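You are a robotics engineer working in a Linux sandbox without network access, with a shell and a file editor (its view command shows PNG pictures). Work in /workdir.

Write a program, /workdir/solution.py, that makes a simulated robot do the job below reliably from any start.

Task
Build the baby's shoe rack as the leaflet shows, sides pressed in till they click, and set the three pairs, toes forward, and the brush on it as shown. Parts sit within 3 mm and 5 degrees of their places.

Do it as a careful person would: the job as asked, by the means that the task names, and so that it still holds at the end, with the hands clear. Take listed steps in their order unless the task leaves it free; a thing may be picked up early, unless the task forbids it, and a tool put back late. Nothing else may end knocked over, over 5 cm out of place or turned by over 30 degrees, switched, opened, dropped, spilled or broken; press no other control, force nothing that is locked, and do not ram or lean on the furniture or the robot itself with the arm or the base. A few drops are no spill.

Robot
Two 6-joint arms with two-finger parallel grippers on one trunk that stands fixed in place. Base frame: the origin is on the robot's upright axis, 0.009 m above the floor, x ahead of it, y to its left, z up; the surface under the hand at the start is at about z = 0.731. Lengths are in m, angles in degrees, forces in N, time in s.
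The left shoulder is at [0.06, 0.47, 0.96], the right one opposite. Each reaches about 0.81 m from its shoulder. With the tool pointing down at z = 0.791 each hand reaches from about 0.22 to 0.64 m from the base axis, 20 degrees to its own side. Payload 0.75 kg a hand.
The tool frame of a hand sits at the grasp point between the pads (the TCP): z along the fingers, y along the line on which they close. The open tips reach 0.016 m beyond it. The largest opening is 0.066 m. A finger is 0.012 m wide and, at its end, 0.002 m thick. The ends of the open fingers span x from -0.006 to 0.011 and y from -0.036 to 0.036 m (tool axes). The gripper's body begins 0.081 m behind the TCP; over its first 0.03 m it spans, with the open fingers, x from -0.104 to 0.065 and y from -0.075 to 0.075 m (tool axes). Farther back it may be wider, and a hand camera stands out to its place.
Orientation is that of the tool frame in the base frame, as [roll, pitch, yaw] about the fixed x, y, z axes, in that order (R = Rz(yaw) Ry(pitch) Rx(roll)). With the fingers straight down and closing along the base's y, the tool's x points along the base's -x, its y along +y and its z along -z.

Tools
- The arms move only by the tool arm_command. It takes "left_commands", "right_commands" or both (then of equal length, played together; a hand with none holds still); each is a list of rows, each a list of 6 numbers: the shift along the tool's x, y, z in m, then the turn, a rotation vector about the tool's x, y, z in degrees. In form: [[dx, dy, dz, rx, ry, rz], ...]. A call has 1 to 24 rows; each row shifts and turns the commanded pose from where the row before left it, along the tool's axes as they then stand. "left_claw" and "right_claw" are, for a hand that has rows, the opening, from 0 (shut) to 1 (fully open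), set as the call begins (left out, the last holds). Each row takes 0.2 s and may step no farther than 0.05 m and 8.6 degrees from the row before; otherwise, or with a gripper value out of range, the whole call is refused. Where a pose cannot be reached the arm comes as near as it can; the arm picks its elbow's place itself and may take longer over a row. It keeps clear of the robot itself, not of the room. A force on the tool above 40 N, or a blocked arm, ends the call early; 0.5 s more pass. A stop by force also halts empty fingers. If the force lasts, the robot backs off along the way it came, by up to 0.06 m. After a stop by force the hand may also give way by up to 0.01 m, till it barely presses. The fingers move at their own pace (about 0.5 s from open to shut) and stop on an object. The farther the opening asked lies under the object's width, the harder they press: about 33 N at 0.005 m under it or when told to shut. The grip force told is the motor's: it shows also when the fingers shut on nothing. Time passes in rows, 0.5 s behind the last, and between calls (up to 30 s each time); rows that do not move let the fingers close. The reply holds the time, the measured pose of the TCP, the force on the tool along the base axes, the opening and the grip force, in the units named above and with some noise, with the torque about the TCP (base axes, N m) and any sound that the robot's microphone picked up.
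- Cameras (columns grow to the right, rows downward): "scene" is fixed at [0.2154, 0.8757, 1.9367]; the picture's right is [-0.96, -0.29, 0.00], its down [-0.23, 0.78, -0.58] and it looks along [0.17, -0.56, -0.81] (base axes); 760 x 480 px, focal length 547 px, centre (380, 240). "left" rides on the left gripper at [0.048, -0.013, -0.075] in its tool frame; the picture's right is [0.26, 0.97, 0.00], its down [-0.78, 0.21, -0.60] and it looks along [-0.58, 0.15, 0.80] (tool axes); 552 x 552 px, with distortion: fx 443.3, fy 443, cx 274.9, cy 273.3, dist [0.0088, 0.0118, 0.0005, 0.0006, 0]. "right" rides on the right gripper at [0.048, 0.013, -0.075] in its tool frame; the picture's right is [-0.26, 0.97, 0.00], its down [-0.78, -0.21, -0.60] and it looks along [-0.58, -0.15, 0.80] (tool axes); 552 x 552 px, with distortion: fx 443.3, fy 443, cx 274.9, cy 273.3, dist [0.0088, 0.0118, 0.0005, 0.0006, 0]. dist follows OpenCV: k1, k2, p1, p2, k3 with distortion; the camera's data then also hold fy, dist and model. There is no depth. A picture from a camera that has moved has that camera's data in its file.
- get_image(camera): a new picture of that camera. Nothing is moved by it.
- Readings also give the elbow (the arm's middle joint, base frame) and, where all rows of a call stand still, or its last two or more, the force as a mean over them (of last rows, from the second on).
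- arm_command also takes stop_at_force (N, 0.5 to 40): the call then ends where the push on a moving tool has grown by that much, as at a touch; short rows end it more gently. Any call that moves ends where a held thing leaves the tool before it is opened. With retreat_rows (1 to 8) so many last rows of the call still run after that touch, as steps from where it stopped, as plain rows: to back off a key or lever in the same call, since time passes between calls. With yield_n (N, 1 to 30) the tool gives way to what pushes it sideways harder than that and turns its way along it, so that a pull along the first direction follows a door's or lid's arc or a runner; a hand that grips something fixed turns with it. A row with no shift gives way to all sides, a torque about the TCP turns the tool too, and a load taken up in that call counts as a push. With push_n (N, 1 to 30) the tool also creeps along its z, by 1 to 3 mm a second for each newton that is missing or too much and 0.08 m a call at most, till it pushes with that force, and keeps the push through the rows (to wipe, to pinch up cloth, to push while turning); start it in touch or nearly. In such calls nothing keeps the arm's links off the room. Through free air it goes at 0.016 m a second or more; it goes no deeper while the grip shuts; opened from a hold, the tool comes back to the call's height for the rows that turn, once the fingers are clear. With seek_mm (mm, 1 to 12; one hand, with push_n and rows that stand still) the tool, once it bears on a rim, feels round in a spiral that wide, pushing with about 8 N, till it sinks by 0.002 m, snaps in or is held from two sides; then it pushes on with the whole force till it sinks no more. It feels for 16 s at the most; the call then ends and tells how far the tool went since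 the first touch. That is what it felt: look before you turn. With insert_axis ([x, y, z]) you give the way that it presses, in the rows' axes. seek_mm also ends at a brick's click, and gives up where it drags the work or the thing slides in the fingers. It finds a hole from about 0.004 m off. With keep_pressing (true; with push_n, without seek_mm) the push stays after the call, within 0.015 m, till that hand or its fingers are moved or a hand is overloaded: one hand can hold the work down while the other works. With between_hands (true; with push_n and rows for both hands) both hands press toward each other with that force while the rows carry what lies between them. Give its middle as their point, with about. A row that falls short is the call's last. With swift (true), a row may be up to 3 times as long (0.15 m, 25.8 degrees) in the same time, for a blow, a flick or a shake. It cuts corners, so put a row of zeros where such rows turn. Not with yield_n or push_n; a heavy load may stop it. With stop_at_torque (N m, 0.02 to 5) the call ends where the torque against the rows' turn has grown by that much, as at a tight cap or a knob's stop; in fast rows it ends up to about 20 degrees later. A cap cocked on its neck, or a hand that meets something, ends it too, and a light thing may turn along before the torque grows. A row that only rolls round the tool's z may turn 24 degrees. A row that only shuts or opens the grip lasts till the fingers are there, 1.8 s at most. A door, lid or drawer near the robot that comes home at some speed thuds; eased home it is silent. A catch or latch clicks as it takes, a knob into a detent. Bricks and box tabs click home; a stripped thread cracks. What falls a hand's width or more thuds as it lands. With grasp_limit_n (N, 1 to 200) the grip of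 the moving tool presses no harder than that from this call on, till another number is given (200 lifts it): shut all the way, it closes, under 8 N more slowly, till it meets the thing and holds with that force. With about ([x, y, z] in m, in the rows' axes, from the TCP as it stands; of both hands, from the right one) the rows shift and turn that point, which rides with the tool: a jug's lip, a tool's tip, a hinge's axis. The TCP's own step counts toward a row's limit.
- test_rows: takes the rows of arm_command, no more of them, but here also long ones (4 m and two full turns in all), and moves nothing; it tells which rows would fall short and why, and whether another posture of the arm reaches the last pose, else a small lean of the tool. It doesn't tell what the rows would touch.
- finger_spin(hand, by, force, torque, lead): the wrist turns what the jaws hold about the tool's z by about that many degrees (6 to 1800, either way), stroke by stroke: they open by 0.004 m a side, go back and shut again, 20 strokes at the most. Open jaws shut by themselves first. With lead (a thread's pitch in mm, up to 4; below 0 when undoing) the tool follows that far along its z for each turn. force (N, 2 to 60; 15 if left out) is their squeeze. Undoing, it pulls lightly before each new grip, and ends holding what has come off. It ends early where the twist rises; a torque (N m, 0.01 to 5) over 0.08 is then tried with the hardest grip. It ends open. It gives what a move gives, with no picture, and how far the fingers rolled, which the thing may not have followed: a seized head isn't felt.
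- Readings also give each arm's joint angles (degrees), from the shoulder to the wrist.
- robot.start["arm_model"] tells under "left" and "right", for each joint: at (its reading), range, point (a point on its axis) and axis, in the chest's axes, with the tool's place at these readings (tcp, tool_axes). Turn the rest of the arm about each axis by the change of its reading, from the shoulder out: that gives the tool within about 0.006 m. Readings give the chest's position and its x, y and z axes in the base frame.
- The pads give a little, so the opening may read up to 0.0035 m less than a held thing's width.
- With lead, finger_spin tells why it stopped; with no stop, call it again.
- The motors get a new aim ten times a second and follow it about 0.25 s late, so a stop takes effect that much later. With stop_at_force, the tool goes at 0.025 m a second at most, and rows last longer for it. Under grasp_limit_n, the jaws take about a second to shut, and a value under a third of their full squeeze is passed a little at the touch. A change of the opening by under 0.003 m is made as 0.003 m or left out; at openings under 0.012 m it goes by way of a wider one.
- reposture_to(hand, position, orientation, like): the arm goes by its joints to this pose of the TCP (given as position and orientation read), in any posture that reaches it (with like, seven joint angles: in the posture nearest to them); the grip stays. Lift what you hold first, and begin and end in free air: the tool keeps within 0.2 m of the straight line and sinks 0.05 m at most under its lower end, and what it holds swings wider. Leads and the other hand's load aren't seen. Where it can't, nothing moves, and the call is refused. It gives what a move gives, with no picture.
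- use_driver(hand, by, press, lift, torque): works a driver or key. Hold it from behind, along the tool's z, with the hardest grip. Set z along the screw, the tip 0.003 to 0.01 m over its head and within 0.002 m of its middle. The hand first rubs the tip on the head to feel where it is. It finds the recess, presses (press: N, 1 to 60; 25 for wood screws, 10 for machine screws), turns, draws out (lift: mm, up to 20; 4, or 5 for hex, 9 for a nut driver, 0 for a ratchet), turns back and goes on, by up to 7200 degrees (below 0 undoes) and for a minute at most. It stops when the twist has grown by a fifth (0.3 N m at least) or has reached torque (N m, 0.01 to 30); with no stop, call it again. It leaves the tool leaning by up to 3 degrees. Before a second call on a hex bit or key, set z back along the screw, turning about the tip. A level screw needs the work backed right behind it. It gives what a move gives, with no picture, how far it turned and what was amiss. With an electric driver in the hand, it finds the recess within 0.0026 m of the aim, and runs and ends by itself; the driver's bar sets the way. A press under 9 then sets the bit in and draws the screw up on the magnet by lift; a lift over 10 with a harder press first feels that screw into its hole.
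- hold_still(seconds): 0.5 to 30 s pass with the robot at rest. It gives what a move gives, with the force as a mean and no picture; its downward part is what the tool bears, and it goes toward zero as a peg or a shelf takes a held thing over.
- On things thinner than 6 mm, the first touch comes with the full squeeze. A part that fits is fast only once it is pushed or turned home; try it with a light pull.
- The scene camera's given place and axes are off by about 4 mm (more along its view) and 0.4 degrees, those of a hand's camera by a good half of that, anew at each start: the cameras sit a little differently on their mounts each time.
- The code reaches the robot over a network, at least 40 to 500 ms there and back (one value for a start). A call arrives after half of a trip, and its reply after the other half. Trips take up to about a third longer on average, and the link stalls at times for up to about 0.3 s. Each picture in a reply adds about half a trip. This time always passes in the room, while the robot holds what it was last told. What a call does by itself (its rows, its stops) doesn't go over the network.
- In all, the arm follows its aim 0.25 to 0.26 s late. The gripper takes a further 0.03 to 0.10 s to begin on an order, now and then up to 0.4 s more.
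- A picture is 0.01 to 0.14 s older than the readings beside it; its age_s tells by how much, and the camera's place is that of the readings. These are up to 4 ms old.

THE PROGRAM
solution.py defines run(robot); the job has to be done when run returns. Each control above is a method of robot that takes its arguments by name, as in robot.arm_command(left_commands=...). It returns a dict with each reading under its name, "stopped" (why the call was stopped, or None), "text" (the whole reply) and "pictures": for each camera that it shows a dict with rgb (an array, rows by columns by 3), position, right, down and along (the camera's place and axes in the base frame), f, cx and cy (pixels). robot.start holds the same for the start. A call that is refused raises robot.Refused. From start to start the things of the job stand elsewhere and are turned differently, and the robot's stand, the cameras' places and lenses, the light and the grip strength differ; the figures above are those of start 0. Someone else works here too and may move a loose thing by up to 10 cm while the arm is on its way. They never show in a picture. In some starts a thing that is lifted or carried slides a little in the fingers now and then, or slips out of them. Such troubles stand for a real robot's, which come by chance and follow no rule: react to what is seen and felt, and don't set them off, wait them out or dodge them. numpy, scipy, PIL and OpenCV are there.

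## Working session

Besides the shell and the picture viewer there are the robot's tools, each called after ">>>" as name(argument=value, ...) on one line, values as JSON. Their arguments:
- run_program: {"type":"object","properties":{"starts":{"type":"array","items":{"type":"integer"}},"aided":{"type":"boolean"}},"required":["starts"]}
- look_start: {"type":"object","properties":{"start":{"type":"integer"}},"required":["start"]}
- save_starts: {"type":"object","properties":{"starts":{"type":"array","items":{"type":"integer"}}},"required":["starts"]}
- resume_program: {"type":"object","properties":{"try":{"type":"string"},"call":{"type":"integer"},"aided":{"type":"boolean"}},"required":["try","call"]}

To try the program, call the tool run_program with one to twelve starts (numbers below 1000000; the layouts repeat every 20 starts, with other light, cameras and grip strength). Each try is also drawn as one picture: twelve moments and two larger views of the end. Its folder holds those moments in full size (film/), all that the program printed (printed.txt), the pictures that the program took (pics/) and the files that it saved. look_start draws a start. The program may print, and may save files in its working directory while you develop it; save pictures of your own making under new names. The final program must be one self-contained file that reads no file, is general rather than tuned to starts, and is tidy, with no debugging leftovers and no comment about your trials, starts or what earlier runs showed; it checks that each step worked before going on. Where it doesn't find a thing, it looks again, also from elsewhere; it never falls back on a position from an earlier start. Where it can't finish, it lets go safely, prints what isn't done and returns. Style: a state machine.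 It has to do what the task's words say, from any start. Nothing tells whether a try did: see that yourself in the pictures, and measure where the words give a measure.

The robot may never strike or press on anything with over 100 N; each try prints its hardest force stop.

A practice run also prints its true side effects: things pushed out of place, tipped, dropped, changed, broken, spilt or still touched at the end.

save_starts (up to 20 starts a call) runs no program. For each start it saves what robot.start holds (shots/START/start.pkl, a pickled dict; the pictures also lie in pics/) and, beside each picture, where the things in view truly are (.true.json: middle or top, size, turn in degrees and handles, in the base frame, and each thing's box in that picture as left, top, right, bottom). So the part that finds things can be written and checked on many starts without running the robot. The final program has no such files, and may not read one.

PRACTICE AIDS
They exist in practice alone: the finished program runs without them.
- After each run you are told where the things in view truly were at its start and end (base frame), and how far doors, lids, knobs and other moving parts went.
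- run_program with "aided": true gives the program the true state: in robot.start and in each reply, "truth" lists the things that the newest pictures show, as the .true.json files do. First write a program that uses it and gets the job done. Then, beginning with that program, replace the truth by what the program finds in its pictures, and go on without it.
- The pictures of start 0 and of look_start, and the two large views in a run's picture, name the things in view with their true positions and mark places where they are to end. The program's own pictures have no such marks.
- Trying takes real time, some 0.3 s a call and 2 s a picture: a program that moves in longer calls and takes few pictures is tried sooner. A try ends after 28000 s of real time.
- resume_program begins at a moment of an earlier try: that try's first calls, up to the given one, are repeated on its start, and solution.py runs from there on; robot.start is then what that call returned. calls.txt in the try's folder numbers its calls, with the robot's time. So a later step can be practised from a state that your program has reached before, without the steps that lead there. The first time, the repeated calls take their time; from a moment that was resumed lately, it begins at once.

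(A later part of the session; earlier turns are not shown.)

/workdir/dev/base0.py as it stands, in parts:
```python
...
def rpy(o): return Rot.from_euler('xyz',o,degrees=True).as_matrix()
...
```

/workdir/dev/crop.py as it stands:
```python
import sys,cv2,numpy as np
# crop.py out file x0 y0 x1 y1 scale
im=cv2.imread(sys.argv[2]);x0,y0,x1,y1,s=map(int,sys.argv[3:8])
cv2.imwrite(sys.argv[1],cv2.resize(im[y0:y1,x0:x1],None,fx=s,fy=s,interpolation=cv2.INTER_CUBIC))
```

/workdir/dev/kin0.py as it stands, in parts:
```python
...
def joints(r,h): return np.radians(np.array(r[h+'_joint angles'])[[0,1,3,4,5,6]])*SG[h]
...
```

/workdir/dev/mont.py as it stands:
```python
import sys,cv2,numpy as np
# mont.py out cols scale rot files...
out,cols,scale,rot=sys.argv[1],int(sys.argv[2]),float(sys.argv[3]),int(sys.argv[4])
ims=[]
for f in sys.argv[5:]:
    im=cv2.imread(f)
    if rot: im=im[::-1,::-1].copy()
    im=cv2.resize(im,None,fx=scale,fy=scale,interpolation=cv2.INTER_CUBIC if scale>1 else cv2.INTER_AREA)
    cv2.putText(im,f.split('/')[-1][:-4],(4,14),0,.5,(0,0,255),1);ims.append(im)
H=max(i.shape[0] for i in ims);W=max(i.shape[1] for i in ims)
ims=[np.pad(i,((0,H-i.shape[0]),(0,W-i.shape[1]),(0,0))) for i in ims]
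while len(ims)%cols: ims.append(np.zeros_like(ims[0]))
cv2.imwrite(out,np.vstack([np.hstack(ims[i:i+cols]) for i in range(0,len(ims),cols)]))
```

>>> run_program(starts=[7,14,12,27], aided=true)

```text
start 7: the program ran to its end; ended at 36 s after 24 calls; force stops 0; side effects: none; picture: runs/005_start7/film.png
truly, at the start (base frame, m): rack plinth middle [0.364, 0.015, 0.757], turned -87.0 degrees; rack slat middle [0.225, 0.313, 0.757], turned -91.0 degrees; rack slat middle [0.265, 0.296, 0.757], turned -90.0 degrees; rack slat middle [0.347, 0.305, 0.757], turned -89.0 degrees; heel rail middle [0.304, 0.314, 0.765], turned -88.0 degrees; rack slat middle [0.391, 0.297, 0.757], turned -90.0 degrees; rack slat middle [0.444, 0.32, 0.757], turned -92.0 degrees; rack slat middle [0.669, 0.336, 0.757], turned -149.0 degrees; heel rail middle [0.486, 0.327, 0.765], turned -90.0 degrees; pram shoe middle [0.501, -0.447, 0.763], turned 110.0 degrees; pram shoe middle [0.39, -0.293, 0.763], turned 124.0 degrees; pram shoe middle [0.265, -0.328, 0.763], turned 89.0 degrees; pram shoe middle [0.26, -0.483, 0.763], turned 20.0 degrees; pram shoe middle [0.566, -0.213, 0.763], turned -76.0 degrees; pram shoe middle [0.381, -0.416, 0.763], turned -160.0 degrees; small shoe brush middle [0.581, -0.017, 0.762], turned 114.0 degrees
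truly, at the end (base frame, m): rack plinth middle [0.364, 0.015, 0.757], turned -87.0 degrees; rack slat middle [0.225, 0.313, 0.757], turned -91.0 degrees; rack slat middle [0.265, 0.296, 0.757], turned -90.0 degrees; rack slat middle [0.347, 0.305, 0.757], turned -89.0 degrees; heel rail middle [0.304, 0.314, 0.765], turned -88.0 degrees; rack slat middle [0.391, 0.297, 0.757], turned -90.0 degrees; rack slat middle [0.444, 0.32, 0.757], turned -92.0 degrees; rack slat middle [0.669, 0.336, 0.757], turned -149.0 degrees; heel rail middle [0.486, 0.327, 0.765], turned -90.0 degrees; pram shoe middle [0.501, -0.447, 0.763], turned 110.0 degrees; pram shoe middle [0.39, -0.293, 0.763], turned 124.0 degrees; pram shoe middle [0.26, -0.483, 0.763], turned 20.0 degrees; pram shoe middle [0.566, -0.213, 0.763], turned -76.0 degrees; pram shoe middle [0.381, -0.416, 0.763], turned -160.0 degrees; small shoe brush middle [0.581, -0.017, 0.762], turned 114.0 degrees; stepped side middle [0.334, -0.155, 0.802], turned -87.0 degrees
right cmd [ 0.3  -0.45  1.05] err [2.2 1.2 0. ] [ 0.8 -0.1  0. ] None 2.4 [] [2.1, 0.4, 1.1]
left cmd [0.3  0.55 1.05] err [-4.2 -4.5 -6.8] [-1.3   0.5   0.41] None 5.2 [] [-1.0, 0.2, -1.7]
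right cmd [ 0.45 -0.25  1.  ] err [-4.  -7.1 -4.8] [ 0.18  0.91 -0.45] None 7.2 [] [-1.8, -0.8, -1.1]
6 right [ 0.573 -0.142  0.92 ] [ -1.4  -5.5 -12.5] [-0.4  0.7  0.8  0.2  0.2 -0.5] 9.3 None
8 right [ 0.616 -0.127  0.882] [ -3.   -4.5 -13. ] [-0.1  0.6  0.9 -0.5  0.3 -0.4] 10.6 None
10 right [ 0.642 -0.119  0.859] [ -5.5  -1.5 -16.4] [ 0.1  0.5  1.5 -0.4  0.  -0.4] 11.7 None
right cmd [ 0.4  -0.25  1.  ] err [ 2.8 -2.2 -5.1] [-0.26  1.35 -0.65] None 14.1 [] [2.0, 0.6, 0.1]
left cmd [0.33 0.13 0.93] err [-5.6  3.4  2.6] [-0.1  0.2  0. ] None 16.9 [] [-1.8, 1.4, -0.5]
14 right [ 0.324 -0.132  1.017] [-4.7 -0.9 -8.5] [ 0.3  0.4  0.8 -0.8 -0.1  0.5] 19.1 None
left cmd [0.33 0.13 0.93] err [-2.7 -0.9  1.6] [-0.2  0.4  0.2] None 22.5 [] [-0.9, 1.2, 0.8]
left cmd [0.33 0.13 0.93] err [-1.8 -0.8  1.7] [-0.1  0.1 -0. ] None 24.2 [] [-1.0, 1.5, -0.3]
left cmd [0.33 0.13 0.93] err [-1.8 -1.2  1.7] [-0.2  0.2  0.1] None 28.1 [] [-0.4, 1.4, 0.2]
left cmd [0.3  0.45 0.93] err [-1.3 -4.6 -0.6] [-1.1   0.31 -0.6 ] None 34.6 [] [1.6, 0.5, 0.6]
24 right [ 0.349 -0.129  0.935] [-0.7 -2.2 -6.6] [-0.3  0.4  1.1 -0.2 -0.4 -0.5] 36.2 None

start 14: the program ran to its end; ended at 17 s after 9 calls; force stops 0; side effects: none; picture: runs/005_start14/film.png
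truly, at the start (base frame, m): rack plinth middle [0.42, 0.086, 0.74], turned 93.0 degrees; rack slat middle [0.216, 0.377, 0.74], turned -86.0 degrees; rack slat middle [0.267, 0.371, 0.74], turned -90.0 degrees; rack slat middle [0.349, 0.383, 0.74], turned -90.0 degrees; heel rail middle [0.307, 0.369, 0.748], turned -88.0 degrees; rack slat middle [0.558, 0.46, 0.74], turned -85.0 degrees; rack slat middle [0.609, 0.4, 0.74], turned -86.0 degrees; rack slat middle [0.503, 0.428, 0.74], turned -86.0 degrees; heel rail middle [0.439, 0.445, 0.748], turned -96.0 degrees; pram shoe middle [0.7, -0.195, 0.746], turned -103.0 degrees; pram shoe middle [0.483, -0.26, 0.746], turned -92.0 degrees; pram shoe middle [0.349, -0.247, 0.746], turned 99.0 degrees; pram shoe middle [0.279, -0.311, 0.746], turned 94.0 degrees; pram shoe middle [0.619, -0.358, 0.746], turned 47.0 degrees; pram shoe middle [0.39, -0.42, 0.746], turned -14.0 degrees; small shoe brush middle [0.578, -0.114, 0.745], turned -62.0 degrees
truly, at the end (base frame, m): rack plinth middle [0.42, 0.086, 0.74], turned 93.0 degrees; rack slat middle [0.216, 0.377, 0.74], turned -86.0 degrees; rack slat middle [0.267, 0.371, 0.74], turned -90.0 degrees; rack slat middle [0.349, 0.383, 0.74], turned -90.0 degrees; heel rail middle [0.307, 0.369, 0.748], turned -88.0 degrees; rack slat middle [0.558, 0.46, 0.74], turned -85.0 degrees; rack slat middle [0.609, 0.4, 0.74], turned -86.0 degrees; rack slat middle [0.503, 0.428, 0.74], turned -86.0 degrees; heel rail middle [0.439, 0.445, 0.748], turned -96.0 degrees; pram shoe middle [0.7, -0.195, 0.746], turned -103.0 degrees; pram shoe middle [0.483, -0.26, 0.746], turned -92.0 degrees; pram shoe middle [0.349, -0.247, 0.746], turned 99.0 degrees; pram shoe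 middle [0.279, -0.311, 0.746], turned 94.0 degrees; pram shoe middle [0.619, -0.358, 0.746], turned 47.0 degrees; pram shoe middle [0.39, -0.42, 0.746], turned -14.0 degrees; small shoe brush middle [0.578, -0.114, 0.745], turned -62.0 degrees
right cmd [ 0.3  -0.45  1.05] err [-2.7  2.  -1.7] [ 1.1 -0.1 -0.3] None 3.0 [] [1.4, 0.0, 0.8]
left cmd [0.3  0.55 1.05] err [ 2.1 -1.5 -2.6] [-0.5  0.4  0.1] None 5.3 [] [1.9, 0.6, -0.3]
right cmd [ 0.45 -0.25  1.  ] err [-3.3 -3.6 -1.7] [ 0.51  0.52 -0.6 ] None 8.2 [] [-0.3, -1.3, -0.3]
6 right [ 0.63  -0.065  0.906] [ -5.2   0.6 -16.3] [ 0.3  0.8  0.9 -0.3  0.1 -0.7] 10.8 None
8 right [ 0.676 -0.052  0.869] [ -3.6   0.7 -11.6] [ 0.2  0.7  0.1 -0.4  0.5 -0. ] 12.9 None
no view right [ 0.63807478 -0.06953727  0.9039    ] [ 0.75687478 -0.03653727  0.795     ]
right cmd [ 0.4  -0.25  1.  ] err [  0.1  -4.2 -10.1] [-0.47  1.35 -0.45] None 17.2 [] [2.3, 0.5, 0.2]

start 12: the program ran to its end; ended at 19 s after 11 calls; force stops 0; side effects: none; picture: runs/005_start12/film.png
truly, at the start (base frame, m): rack plinth middle [0.367, 0.017, 0.746], turned -90.0 degrees; rack slat middle [0.212, 0.291, 0.746], turned -87.0 degrees; rack slat middle [0.27, 0.308, 0.746], turned -95.0 degrees; rack slat middle [0.368, 0.315, 0.746], turned -91.0 degrees; heel rail middle [0.326, 0.333, 0.754], turned -87.0 degrees; rack slat middle [0.412, 0.332, 0.746], turned -88.0 degrees; rack slat middle [0.474, 0.333, 0.746], turned -81.0 degrees; rack slat middle [0.576, 0.113, 0.746], turned 96.0 degrees; heel rail middle [0.623, 0.403, 0.754], turned 56.0 degrees; pram shoe middle [0.527, -0.311, 0.751], turned 106.0 degrees; pram shoe middle [0.673, -0.286, 0.751], turned 61.0 degrees; pram shoe middle [0.303, -0.275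, 0.751], turned 106.0 degrees; pram shoe middle [0.273, -0.4, 0.751], turned 135.0 degrees; pram shoe middle [0.451, -0.492, 0.751], turned -9.0 degrees; pram shoe middle [0.416, -0.296, 0.751], turned 14.0 degrees; small shoe brush middle [0.61, -0.178, 0.751], turned -147.0 degrees
truly, at the end (base frame, m): rack plinth middle [0.367, 0.017, 0.746], turned -90.0 degrees; rack slat middle [0.212, 0.291, 0.746], turned -87.0 degrees; rack slat middle [0.27, 0.308, 0.746], turned -95.0 degrees; rack slat middle [0.368, 0.315, 0.746], turned -91.0 degrees; heel rail middle [0.326, 0.333, 0.754], turned -87.0 degrees; rack slat middle [0.412, 0.332, 0.746], turned -88.0 degrees; rack slat middle [0.474, 0.333, 0.746], turned -81.0 degrees; rack slat middle [0.576, 0.113, 0.746], turned 96.0 degrees; heel rail middle [0.623, 0.403, 0.754], turned 56.0 degrees; pram shoe middle [0.527, -0.311, 0.751], turned 106.0 degrees; pram shoe middle [0.673, -0.286, 0.751], turned 61.0 degrees; pram shoe middle [0.303, -0.275, 0.751], turned 106.0 degrees; pram shoe middle [0.273, -0.4, 0.751], turned 135.0 degrees; pram shoe middle [0.451, -0.492, 0.751], turned -9.0 degrees; pram shoe middle [0.416, -0.296, 0.751], turned 14.0 degrees; small shoe brush middle [0.61, -0.178, 0.751], turned -147.0 degrees
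right cmd [ 0.3  -0.45  1.05] err [ 0.2 -0.4 -3.1] [ 1.   0.1 -0.2] None 2.8 [] [1.9, 0.2, 1.2]
left cmd [0.3  0.55 1.05] err [ 3.4 -4.2 -4.9] [-0.6  0.4  0.1] None 5.4 [] [1.8, -0.8, 0.2]
right cmd [ 0.45 -0.25  1.  ] err [-2.  -3.1 -3.5] [ 0.44  1.17 -0.46] None 8.5 [] [-1.9, 0.1, -0.2]
6 right [ 0.569 -0.158  0.909] [ -2.8  -4.7 -12.3] [-0.2  0.5  1.3  0.1 -0.1 -0.5] 10.9 None
8 right [ 0.612 -0.144  0.87 ] [-2.1 -1.6 -9.9] [ 0.1  0.9 -0.  -0.4  0.5 -0.5] 13.3 None
10 right [ 0.638 -0.135  0.847] [ -4.2  -4.2 -14.9] [-0.   1.   0.3 -0.9  0.8 -0.2] 15.5 None
right cmd [ 0.4  -0.25  1.  ] err [ 1.   0.4 -9.6] [-0.32  1.08 -0.15] None 19.1 [] [2.0, 1.2, 0.1]

start 27: the program ran to its end; ended at 37 s after 24 calls; force stops 0; side effects: none; picture: runs/005_start27/film.png
truly, at the start (base frame, m): rack plinth middle [0.364, 0.015, 0.757], turned -87.0 degrees; rack slat middle [0.225, 0.313, 0.757], turned -91.0 degrees; rack slat middle [0.265, 0.296, 0.757], turned -90.0 degrees; rack slat middle [0.347, 0.306, 0.757], turned -89.0 degrees; heel rail middle [0.304, 0.314, 0.765], turned -88.0 degrees; rack slat middle [0.391, 0.297, 0.757], turned -90.0 degrees; rack slat middle [0.444, 0.32, 0.757], turned -92.0 degrees; rack slat middle [0.669, 0.336, 0.757], turned -149.0 degrees; heel rail middle [0.486, 0.327, 0.765], turned -90.0 degrees; pram shoe middle [0.501, -0.447, 0.763], turned 110.0 degrees; pram shoe middle [0.39, -0.293, 0.763], turned 124.0 degrees; pram shoe middle [0.265, -0.328, 0.763], turned 89.0 degrees; pram shoe middle [0.26, -0.483, 0.763], turned 20.0 degrees; pram shoe middle [0.566, -0.213, 0.763], turned -76.0 degrees; pram shoe middle [0.381, -0.416, 0.763], turned -160.0 degrees; small shoe brush middle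 [0.581, -0.017, 0.762], turned 114.0 degrees
truly, at the end (base frame, m): rack plinth middle [0.364, 0.015, 0.757], turned -87.0 degrees; rack slat middle [0.225, 0.313, 0.757], turned -91.0 degrees; rack slat middle [0.265, 0.296, 0.757], turned -90.0 degrees; rack slat middle [0.347, 0.306, 0.757], turned -89.0 degrees; heel rail middle [0.304, 0.314, 0.765], turned -88.0 degrees; rack slat middle [0.391, 0.297, 0.757], turned -90.0 degrees; rack slat middle [0.444, 0.32, 0.757], turned -92.0 degrees; rack slat middle [0.669, 0.336, 0.757], turned -149.0 degrees; heel rail middle [0.486, 0.327, 0.765], turned -90.0 degrees; pram shoe middle [0.501, -0.447, 0.763], turned 110.0 degrees; pram shoe middle [0.39, -0.293, 0.763], turned 124.0 degrees; pram shoe middle [0.265, -0.328, 0.763], turned 89.0 degrees; pram shoe middle [0.26, -0.483, 0.763], turned 20.0 degrees; pram shoe middle [0.566, -0.213, 0.763], turned -76.0 degrees; pram shoe middle [0.381, -0.416, 0.763], turned -160.0 degrees; small shoe brush middle [0.581, -0.017, 0.762], turned 114.0 degrees
right cmd [ 0.3  -0.45  1.05] err [ 0.7  1.5 -1.6] [0.7 0.1 0.1] None 2.3 [] [1.6, 1.1, 1.0]
left cmd [0.3  0.55 1.05] err [-4.6 -2.4 -4. ] [-1.1   0.7   0.21] None 4.9 [] [-1.2, -0.1, -0.6]
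right cmd [ 0.45 -0.25  1.  ] err [-2.6 -5.  -2.2] [ 0.09  1.08 -0.55] None 7.1 [] [-1.8, -0.6, -0.8]
6 right [ 0.573 -0.142  0.92 ] [ -2.1  -4.8 -13. ] [-0.3  0.6  1.2  0.3  0.  -0.4] 9.2 None
8 right [ 0.616 -0.128  0.881] [ -1.9  -2.8 -13. ] [ 0.1  0.6  1.  -0.5 -0.2 -0.3] 10.6 None
10 right [ 0.642 -0.119  0.859] [-2.6 -2.1 -9.6] [ 0.   0.4  0.7 -0.3  0.2 -0.6] 11.8 None
right cmd [ 0.4  -0.25  1.  ] err [ 1.3 -1.4 -8.6] [-0.37  1.17 -0.45] None 14.3 [] [1.4, 0.9, 0.7]
left cmd [0.33 0.13 0.93] err [-3.9  3.3  0. ] [ 0.2  0.2 -0.2] None 17.1 [] [-1.8, 2.1, -0.2]
14 right [ 0.324 -0.132  1.017] [-4.6 -0.7 -8.2] [ 0.4  0.3  0.8 -0.8 -0.3  0.6] 19.3 None
left cmd [0.33 0.13 0.93] err [-1.6  0.7  0.9] [0.1 0.1 0.3] None 22.7 [] [-1.4, 1.3, 0.4]
left cmd [0.33 0.13 0.93] err [-1.8  0.9  1. ] [0.2 0.2 0. ] None 24.5 [] [-0.9, 2.1, -0.5]
left cmd [0.33 0.13 0.93] err [-1.  -0.7  1.5] [-0.  -0.   0.1] None 28.5 [] [-0.8, 0.0, 0.1]
left cmd [0.3  0.45 0.93] err [ 0.5 -3.6 -0.5] [-0.8  0.  -0.6] None 35.1 [] [1.9, -0.2, 0.0]
24 right [ 0.349 -0.129  0.935] [-0.6 -2.5 -7. ] [-0.4  0.3  1.2 -0.2 -0.5 -0.4] 36.6 None
```

```bash
cd /workdir; ls runs/00[5-9]*/pics/*.png
```

```text
runs/005_start12/pics/000_left.png
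runs/005_start12/pics/000_right.png
runs/005_start12/pics/000_scene.png
runs/005_start12/pics/004_scene.png
runs/005_start12/pics/008_right.png
runs/005_start12/pics/010_right.png
runs/005_start12/pics/012_right.png
runs/005_start14/pics/000_left.png
runs/005_start14/pics/000_right.png
runs/005_start14/pics/000_scene.png
runs/005_start14/pics/004_scene.png
runs/005_start14/pics/008_right.png
runs/005_start14/pics/010_right.png
runs/005_start27/pics/000_left.png
runs/005_start27/pics/000_right.png
runs/005_start27/pics/000_scene.png
runs/005_start27/pics/003_scene.png
runs/005_start27/pics/006_right.png
runs/005_start27/pics/009_right.png
runs/005_start27/pics/011_right.png
runs/005_start27/pics/016_right.png
runs/005_start27/pics/019_right.png
runs/005_start27/pics/021_right.png
runs/005_start27/pics/024_right.png
runs/005_start27/pics/029_right.png
runs/005_start7/pics/000_left.png
runs/005_start7/pics/000_right.png
runs/005_start7/pics/000_scene.png
runs/005_start7/pics/004_scene.png
runs/005_start7/pics/007_right.png
runs/005_start7/pics/010_right.png
runs/005_start7/pics/012_right.png
runs/005_start7/pics/017_right.png
runs/005_start7/pics/020_right.png
runs/005_start7/pics/022_right.png
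runs/005_start7/pics/025_right.png
runs/005_start7/pics/030_right.png
```

```bash
cd /workdir; R=runs/005_start; python3 dev/mont.py pics/m.png 3 1 0 ${R}7/pics/012_right.png ${R}12/pics/012_right.png ${R}14/pics/010_right.png ${R}27/pics/0{16,19,21,24,29}_right.png ${R}27/pics/011_right.png; python3 dev/crop.py pics/m2.png ${R}14/pics/004_scene.png 170 60 500 400 3
```

```text
(no output)
```

View /workdir/pics/m.png

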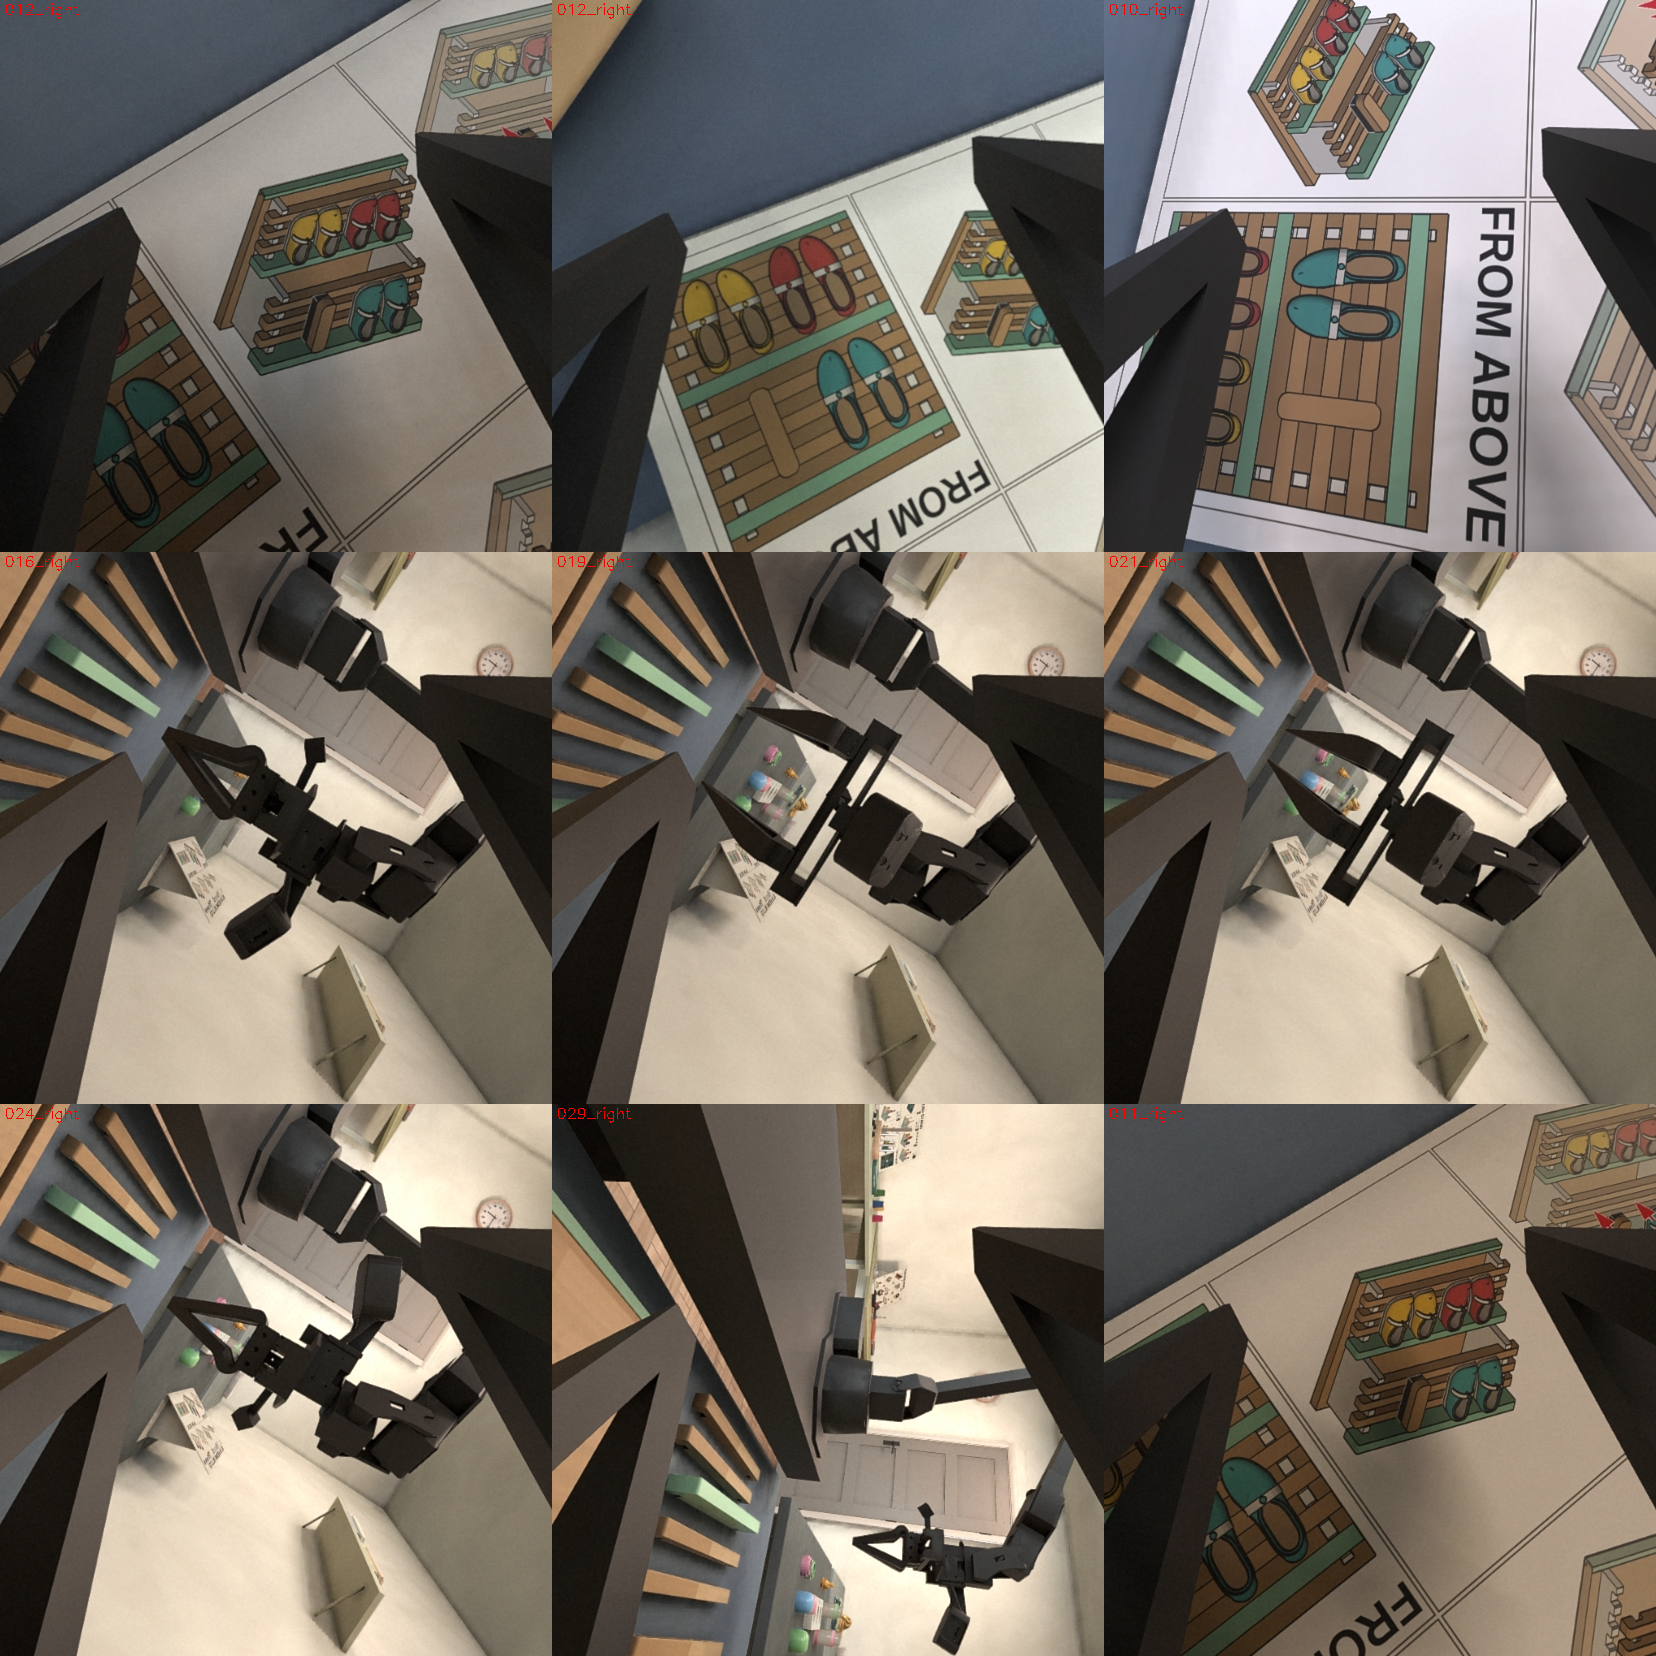

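View /workdir/pics/m2.png

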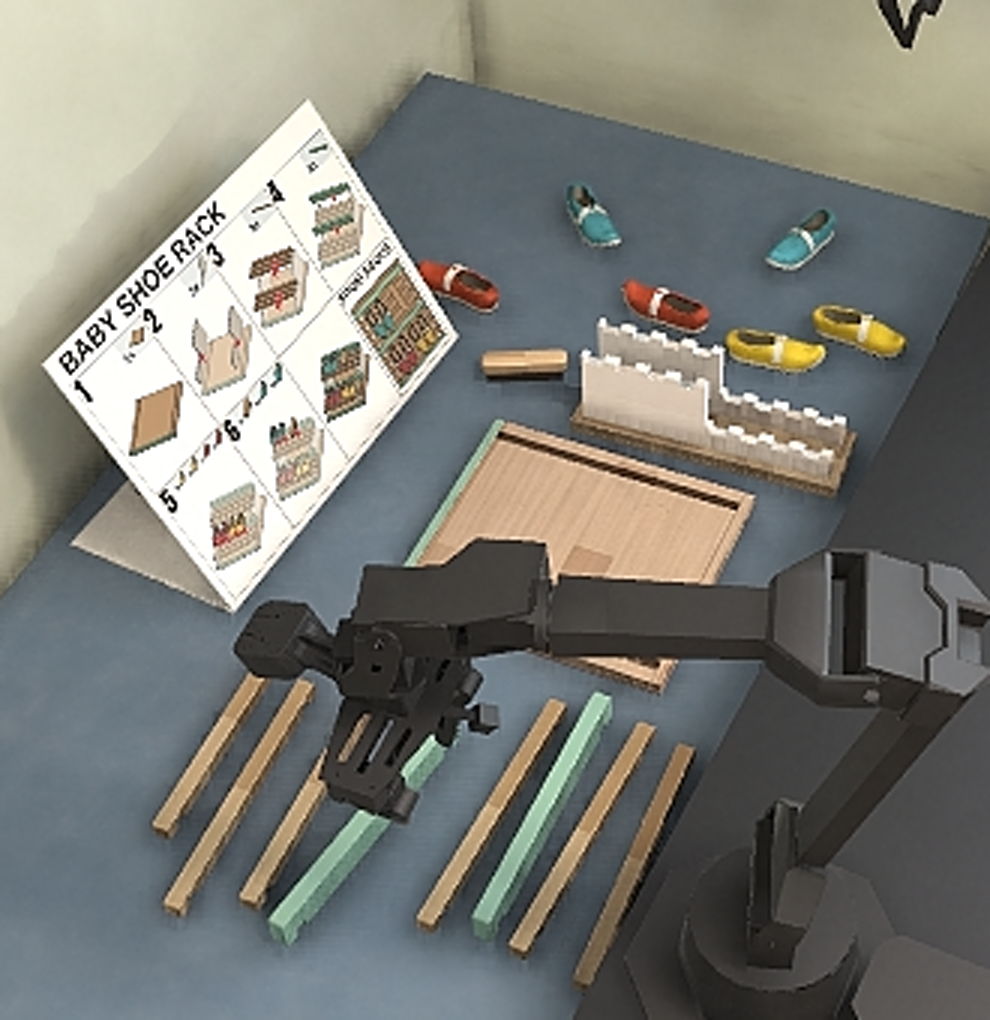

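```bash
cd /workdir; cat > dev/rect.py <<'E'
import cv2,numpy as np
K=np.array([[443.3,0,274.9],[0,443,273.3],[0,0,1]]);D=np.array([0.0088,0.0118,0.0005,0.0006,0])
S=3.2
def rect(f,c):
    im=cv2.undistort(cv2.imread(f),K,D)
    # corners: front-left, front-right, back-right, back-left
    dst=np.array([[-125,-140],[125,-140],[125,140],[-125,140]],float)
    px=np.c_[(dst[:,0]+135)*S,(150-dst[:,1])*S].astype('f4')
    H=cv2.getPerspectiveTransform(np.array(c,'f4'),px)
    return im,H
def warp(im,H): return cv2.warpPerspective(im,H,(int(270*S),int(300*S)),flags=cv2.INTER_CUBIC)
c=np.array([[241,48],[48,703],[979,824],[1055,76]])/5+190-0.4
a,Ha=rect('runs/004_start0/pics/107_right.png',c)
A=warp(a,Ha)
def refine(im,H):
    B=warp(im,H);g=lambda x:cv2.cvtColor(x,cv2.COLOR_BGR2GRAY).astype('f4')
    hp=lambda x:(x-cv2.GaussianBlur(x,(0,0),30))/cv2.GaussianBlur(x+5,(0,0),30)
    W=np.eye(3,dtype='f4')
    for s in (12,6,2):
        _,W=cv2.findTransformECC(cv2.GaussianBlur(hp(g(A)),(0,0),s),cv2.GaussianBlur(hp(g(B)),(0,0),s),W,cv2.MOTION_HOMOGRAPHY,(3,100,1e-6))
    return warp(im,np.linalg.inv(W)@H)
B=refine(*rect('runs/005_start12/pics/012_right.png',[[296,211],[103,293],[190,575],[408,435]]))
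C=refine(*rect('runs/005_start14/pics/010_right.png',[[70,212],[-5,475],[323,531],[345,213]]))
for I in(A,B,C):
    for x in range(-130,131,10): cv2.line(I,(int((x+135)*S),0),(int((x+135)*S),14 if x%50 else 26),(255,0,0))
    for y in range(-150,151,10): cv2.line(I,(0,int((150-y)*S)),(14 if y%50 else 26,int((150-y)*S)),(255,0,0))
cv2.imwrite('pics/above.png',np.hstack([B,C]));np.save('dev/above.npy',np.array([A,B,C]))
from scipy.signal import find_peaks
for I in (A,B,C):
    g=I.astype(float).sum(2)
    for x in (-118,118):
        p=g[:,int((x+133)*S):int((x+137)*S)].mean(1);k,_=find_peaks(-p,prominence=18);print(x,(150-k/S).round(1)[::-1])
    for y in (10,43,75,105,-25):
        p=g[int((149-y)*S):int((151-y)*S)].mean(0);k,_=find_peaks(-p,prominence=30);print(' y',y,(k/S-135).round(1))
E
python3 dev/rect.py
```

```text
-118 [-139.1 -130.  -117.5 -101.9  -85.9  -70.   -54.1  -38.1  -22.5   -5.3
   11.6   27.5   43.8   60.    75.    91.2  107.2  124.1  138.8]
118 [-140.  -130.6 -118.4 -102.2  -86.2  -70.6  -54.7  -38.4  -23.1   -6.6
   10.9   27.8   42.8   59.7   75.    91.2  107.2  123.1  138.1]
 y 10 [-122.8 -110.3 -100.   -80.   -66.6  -55.3  -43.8  -34.1  -19.4    2.5
    8.1   32.8   39.7   60.6   74.1   99.7  105.3  110.3  123.8]
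 y 43 [-118.4 -109.7 -100.6  -90.3  -73.8  -63.4  -55.6  -43.8  -27.2   -9.1
   30.9   38.4   60.9   69.4  100.6  107.5  123.8]
 y 75 [-123.1 -102.8  -88.1  -61.6  -38.4  -11.2   20.9   38.4   61.9  100.6
  109.1  124.1]
 y 105 [-110.6  -99.7  -76.2  -22.8   33.1   99.7  110.3  124.1]
 y -25 [-123.4 -110.3 -100.3  -72.5  -22.8   23.1   75.9   99.4  104.1  110.3
  123.8]
-118 [-139.4 -130.3 -117.8 -101.9  -86.2  -70.   -54.1  -38.1  -22.5   -6.2
   11.6   27.8   43.4   59.7   75.3   91.6  107.2  123.8  138.8]
118 [-138.1  -54.7  -38.4  -22.8   -6.6   11.2   27.5   43.4   59.7   75.3
   91.6  107.2  123.8]
 y 10 [-124.1 -110.3 -100.   -80.   -66.2  -55.6  -44.4  -33.8  -19.4   40.
   60.3  100.   110.   124.4]
 y 43 [-123.8 -100.3  -90.3  -74.1  -55.9  -43.8  -26.9   -9.4   38.4   61.6
  110.   124.4]
 y 75 [-123.8 -100.   -88.8  -65.   -61.2  -38.8  -15.3  -11.2   38.4   61.6
  100.6  124.7]
 y 105 [-124.1 -110.3  -99.7  -71.2  -23.4  100.   110.6  124.7]
 y -25 [-124.4 -110.3  -99.7  -73.1  -25.3   29.1   72.2   99.7  110.3  124.4]
-118 [-139.7 -130.3 -118.1  -74.1  -54.1  -38.1  -22.5   -6.2   11.9   23.8
   27.5   43.8   59.7   75.3   91.6  107.2  123.4  139.4]
118 [-54.4 -38.4 -22.8  -6.9  11.2  27.2  43.1  59.4  75.   90.9 107.2 123.1
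 139.1]
 y 10 [-124.4 -110.3  -99.7  -80.3  -66.2  -55.6  -44.4  -33.8  -19.4   40.
   60.    99.7  110.   124.4]
 y 43 [-124.4 -110.   -99.7  -90.6  -75.3  -64.1  -56.2  -43.8  -25.3   -9.4
   23.4   38.8   61.2   79.1   99.7  124.4]
 y 75 [-124.4 -110.3 -100.   -89.4  -84.7  -65.3  -60.9  -39.1  -34.7  -15.
  -10.6    1.9   38.8   61.2  100.   124.4]
 y 105 [-124.7 -110.   -99.7  -72.8  -26.9   99.7  110.   124.7]
 y -25 [-124.7 -110.3 -106.6  -99.7  -70.9  -22.5   29.1   76.9   99.7  110.
  124.7]
```

View /workdir/pics/above.png

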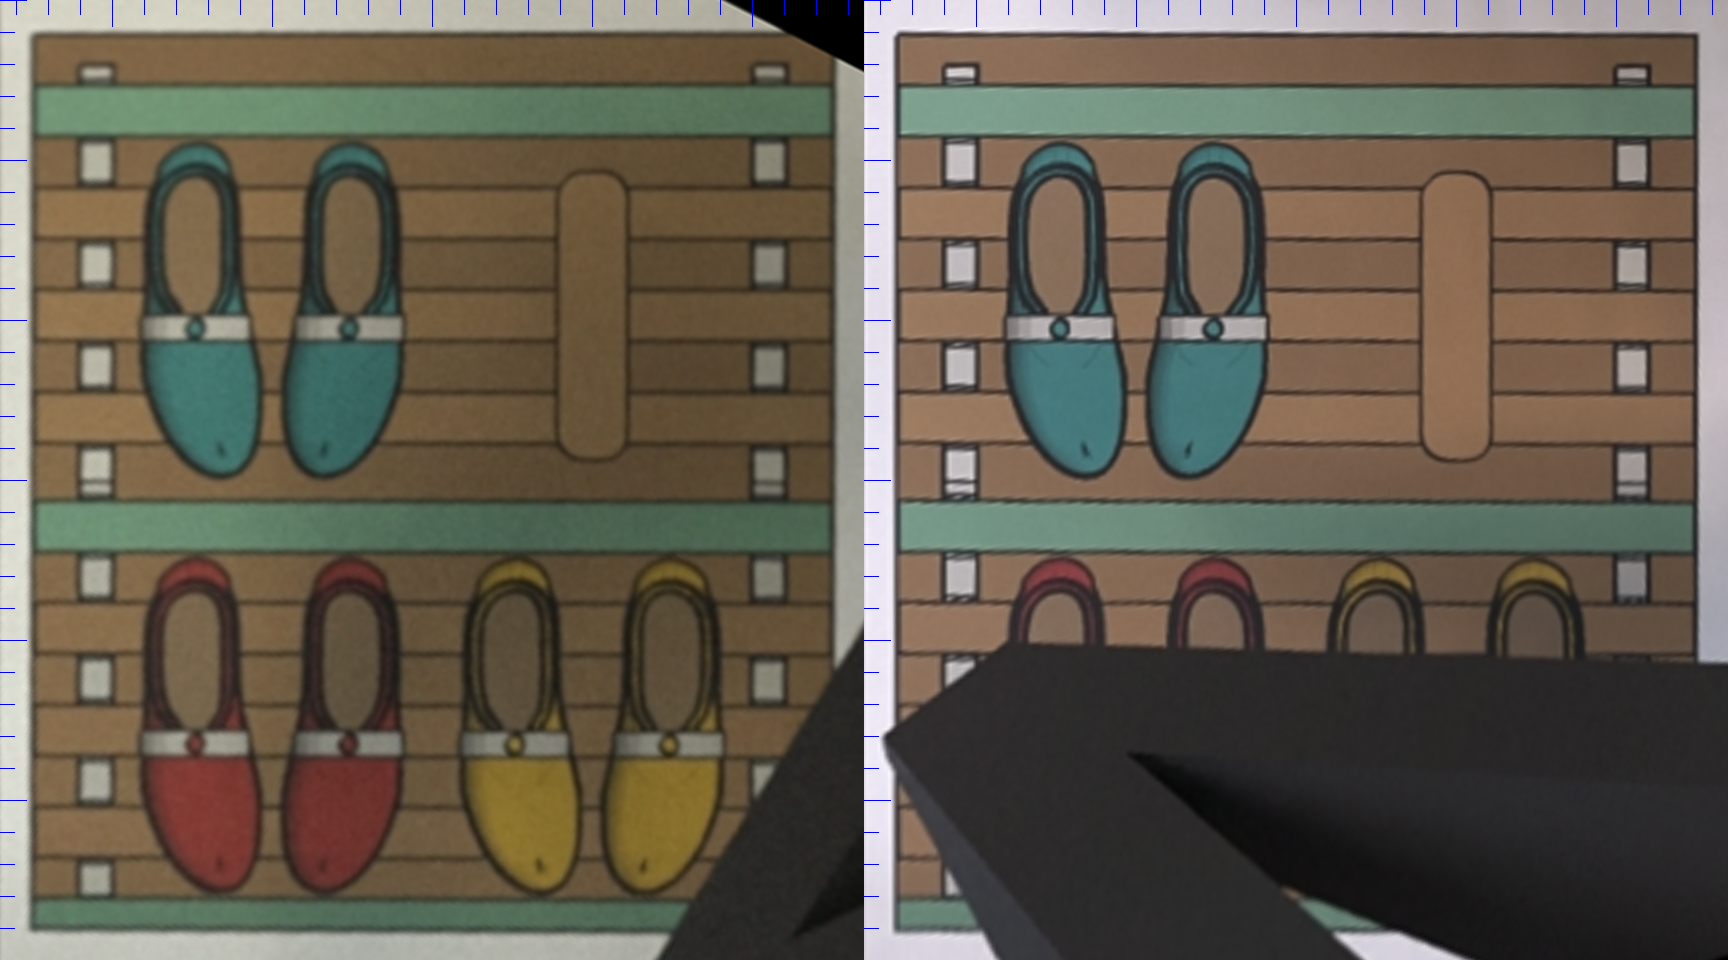

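```bash
cd /workdir; cat > dev/vis0.py <<'E'
import numpy as np,cv2,pickle,sys
from kin0 import *
from base0 import rpy
from scipy.ndimage import map_coordinates,gaussian_filter1d
np.set_printoptions(suppress=True,linewidth=170,precision=4)
def T(p=(0,0,0),R=np.eye(3)):
    M=np.eye(4);M[:3,:3]=R;M[:3,3]=p;return M
def tw(x): return T(x[:3],Rot.from_rotvec(x[3:]).as_matrix())
def untw(M): return np.r_[M[:3,3],Rot.from_matrix(M[:3,:3]).as_rotvec()]
def ap(M,P): return P@M[:3,:3].T+M[:3,3]
inv=np.linalg.inv
def fmt(x): return np.r_[x[:3]*1000,np.degrees(x[3:])].round(2)
class V:
    def __init__(s,pic,name,rd):
        s.name=name;s.K=np.array([[pic['f'],0,pic['cx']],[0,pic.get('fy',pic['f']),pic['cy']],[0,0,1]])
        s.K[:2,2]-=0.5
        s.rgb=cv2.undistort(pic['rgb'],s.K,np.array(pic['dist'])) if 'dist' in pic else pic['rgb']
        s.T0=T(pic['position'],Rot.from_matrix(np.array([pic['right'],pic['down'],pic['along']]).T).as_matrix());s.T=s.T0.copy();s.rd=rd
        if name!='scene':
            s.tool=T(rd[name+'_position'],rpy(rd[name+'_orientation']));s.q=joints(rd,name);s.gap=rd[name+'_finger_gap']
    def proj(s,P,Tc=None):
        Q=ap(inv(s.T if Tc is None else Tc),P)@s.K.T;return Q[...,:2]/np.maximum(Q[...,2:],1e-3),Q[...,2]
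    def rays(s,uv): return np.c_[uv,np.ones(len(uv))]@inv(s.K).T@s.T[:3,:3].T
def views(run):
    L=pickle.load(open(f'/workdir/runs/{run}/log.pkl','rb'));out=[]
    for i,(n,k,r) in enumerate(L):
        if 't' in r: rd=r
        for c,p in r['pictures'].items():
            v=V(p,c,rd);v.i=i;v.truth=r.get('truth');out.append(v)
    return out
E
cat > dev/t1.py <<'E'
from vis0 import *
vs=views('004_start0')
for k,v in enumerate(vs): print(k,v.i,v.name,v.T0[:3,3], fmt(untw(inv(v.tool)@v.T0)) if v.name!='scene' else '')
E
cd dev; python3 t1.py; cd ..; P=runs/004_start0/pics;  python3 dev/crop.py pics/m.png $P/054_left.png 90 170 450 510 4;  python3 dev/crop.py pics/m2.png $P/056_left.png 30 170 440 552 3
```

```text
0 0 scene [0.2154 0.8757 1.9367] 
1 0 right [ 0.3578 -0.0907  1.0358] [ 46.05  11.97 -74.97 -25.71 -33.46 100.8 ]
2 0 left [0.3404 0.3294 1.0792] [ 47.4  -12.74 -73.92 -31.03 -24.03  72.44]
3 34 scene [0.2154 0.8757 1.9367] 
4 36 left [0.3909 0.1153 1.1112] [ 47.3  -12.6  -74.31 -31.02 -24.03  72.46]
5 38 left [0.28   0.2221 0.8899] [ 47.81 -12.23 -73.75 -31.26 -24.07  72.48]
6 40 left [0.4975 0.2163 0.8906] [ 47.53 -12.93 -73.78 -31.12 -24.05  72.51]
7 42 left [0.445  0.1319 0.8693] [ 47.27 -12.68 -74.13 -31.28 -24.02  72.34]
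8 44 left [0.4167 0.2144 0.8649] [ 47.42 -12.75 -73.57 -31.06 -24.08  72.43]
9 46 left [0.3881 0.2495 0.9178] [ 48.   -13.1  -74.19 -31.16 -24.1   72.49]
10 48 left [0.4474 0.1246 0.8496] [ 47.46 -12.8  -73.63 -31.24 -24.12  72.39]
11 50 left [0.3282 0.1335 0.8461] [ 47.84 -12.8  -73.76 -31.23 -23.95  72.49]
12 52 left [0.3872 0.2505 0.9728] [ 47.49 -12.49 -73.88 -31.17 -24.04  72.47]
13 54 left [0.4168 0.4988 0.8702] [ 47.65 -12.97 -73.75 -31.12 -24.06  72.35]
14 56 left [0.4752 0.2013 0.8709] [ 47.22 -13.06 -73.67 -31.16 -23.97  72.39]
15 58 left [0.4527 0.398  1.0836] [ 47.31 -13.02 -73.75 -31.04 -24.07  72.5 ]
16 61 right [ 0.3914 -0.1008  1.0706] [ 45.99  12.05 -75.3  -25.58 -33.44 100.77]
17 63 right [ 0.4595 -0.0806  0.9619] [ 45.27  12.54 -74.23 -25.75 -33.32 100.99]
18 65 right [ 0.2998 -0.0802  0.9417] [ 46.4   11.66 -74.41 -25.5  -33.37 100.81]
19 67 right [ 0.1712 -0.0827  0.8881] [ 46.02  11.63 -75.27 -25.61 -33.5  100.84]
20 69 right [ 0.3892 -0.3798  0.922 ] [ 45.96  12.06 -74.7  -25.7  -33.42 100.87]
21 71 right [ 0.2922 -0.2077  0.945 ] [ 46.22  11.59 -75.31 -25.21 -33.72 101.17]
22 73 right [ 0.3862 -0.3816  0.9404] [ 46.13  11.62 -75.2  -25.64 -33.39 100.82]
23 75 right [ 0.4108 -0.2524  0.9436] [ 45.73  11.64 -75.42 -25.56 -33.43 100.83]
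24 77 right [ 0.4994 -0.3889  0.9425] [ 46.13  12.17 -75.37 -25.74 -33.36 100.78]
25 79 right [ 0.5849 -0.3597  0.9393] [ 45.69  12.27 -74.86 -25.98 -33.4  100.84]
26 81 right [ 0.5437 -0.1988  0.9395] [ 43.45  10.18 -77.35 -25.93 -33.31 101.2 ]
27 83 right [ 0.4171 -0.4679  0.8603] [ 46.13  12.01 -74.93 -25.56 -33.29 100.54]
28 85 right [ 0.259  -0.4218  0.8667] [ 46.88  12.18 -74.9  -25.63 -33.43 100.84]
29 87 right [ 0.2899 -0.3414  0.8692] [ 45.96  11.86 -74.83 -25.61 -33.3  100.72]
30 90 right [ 0.5762 -0.0584  0.9448] [ 45.91  12.35 -74.96 -25.68 -33.4  100.72]
```

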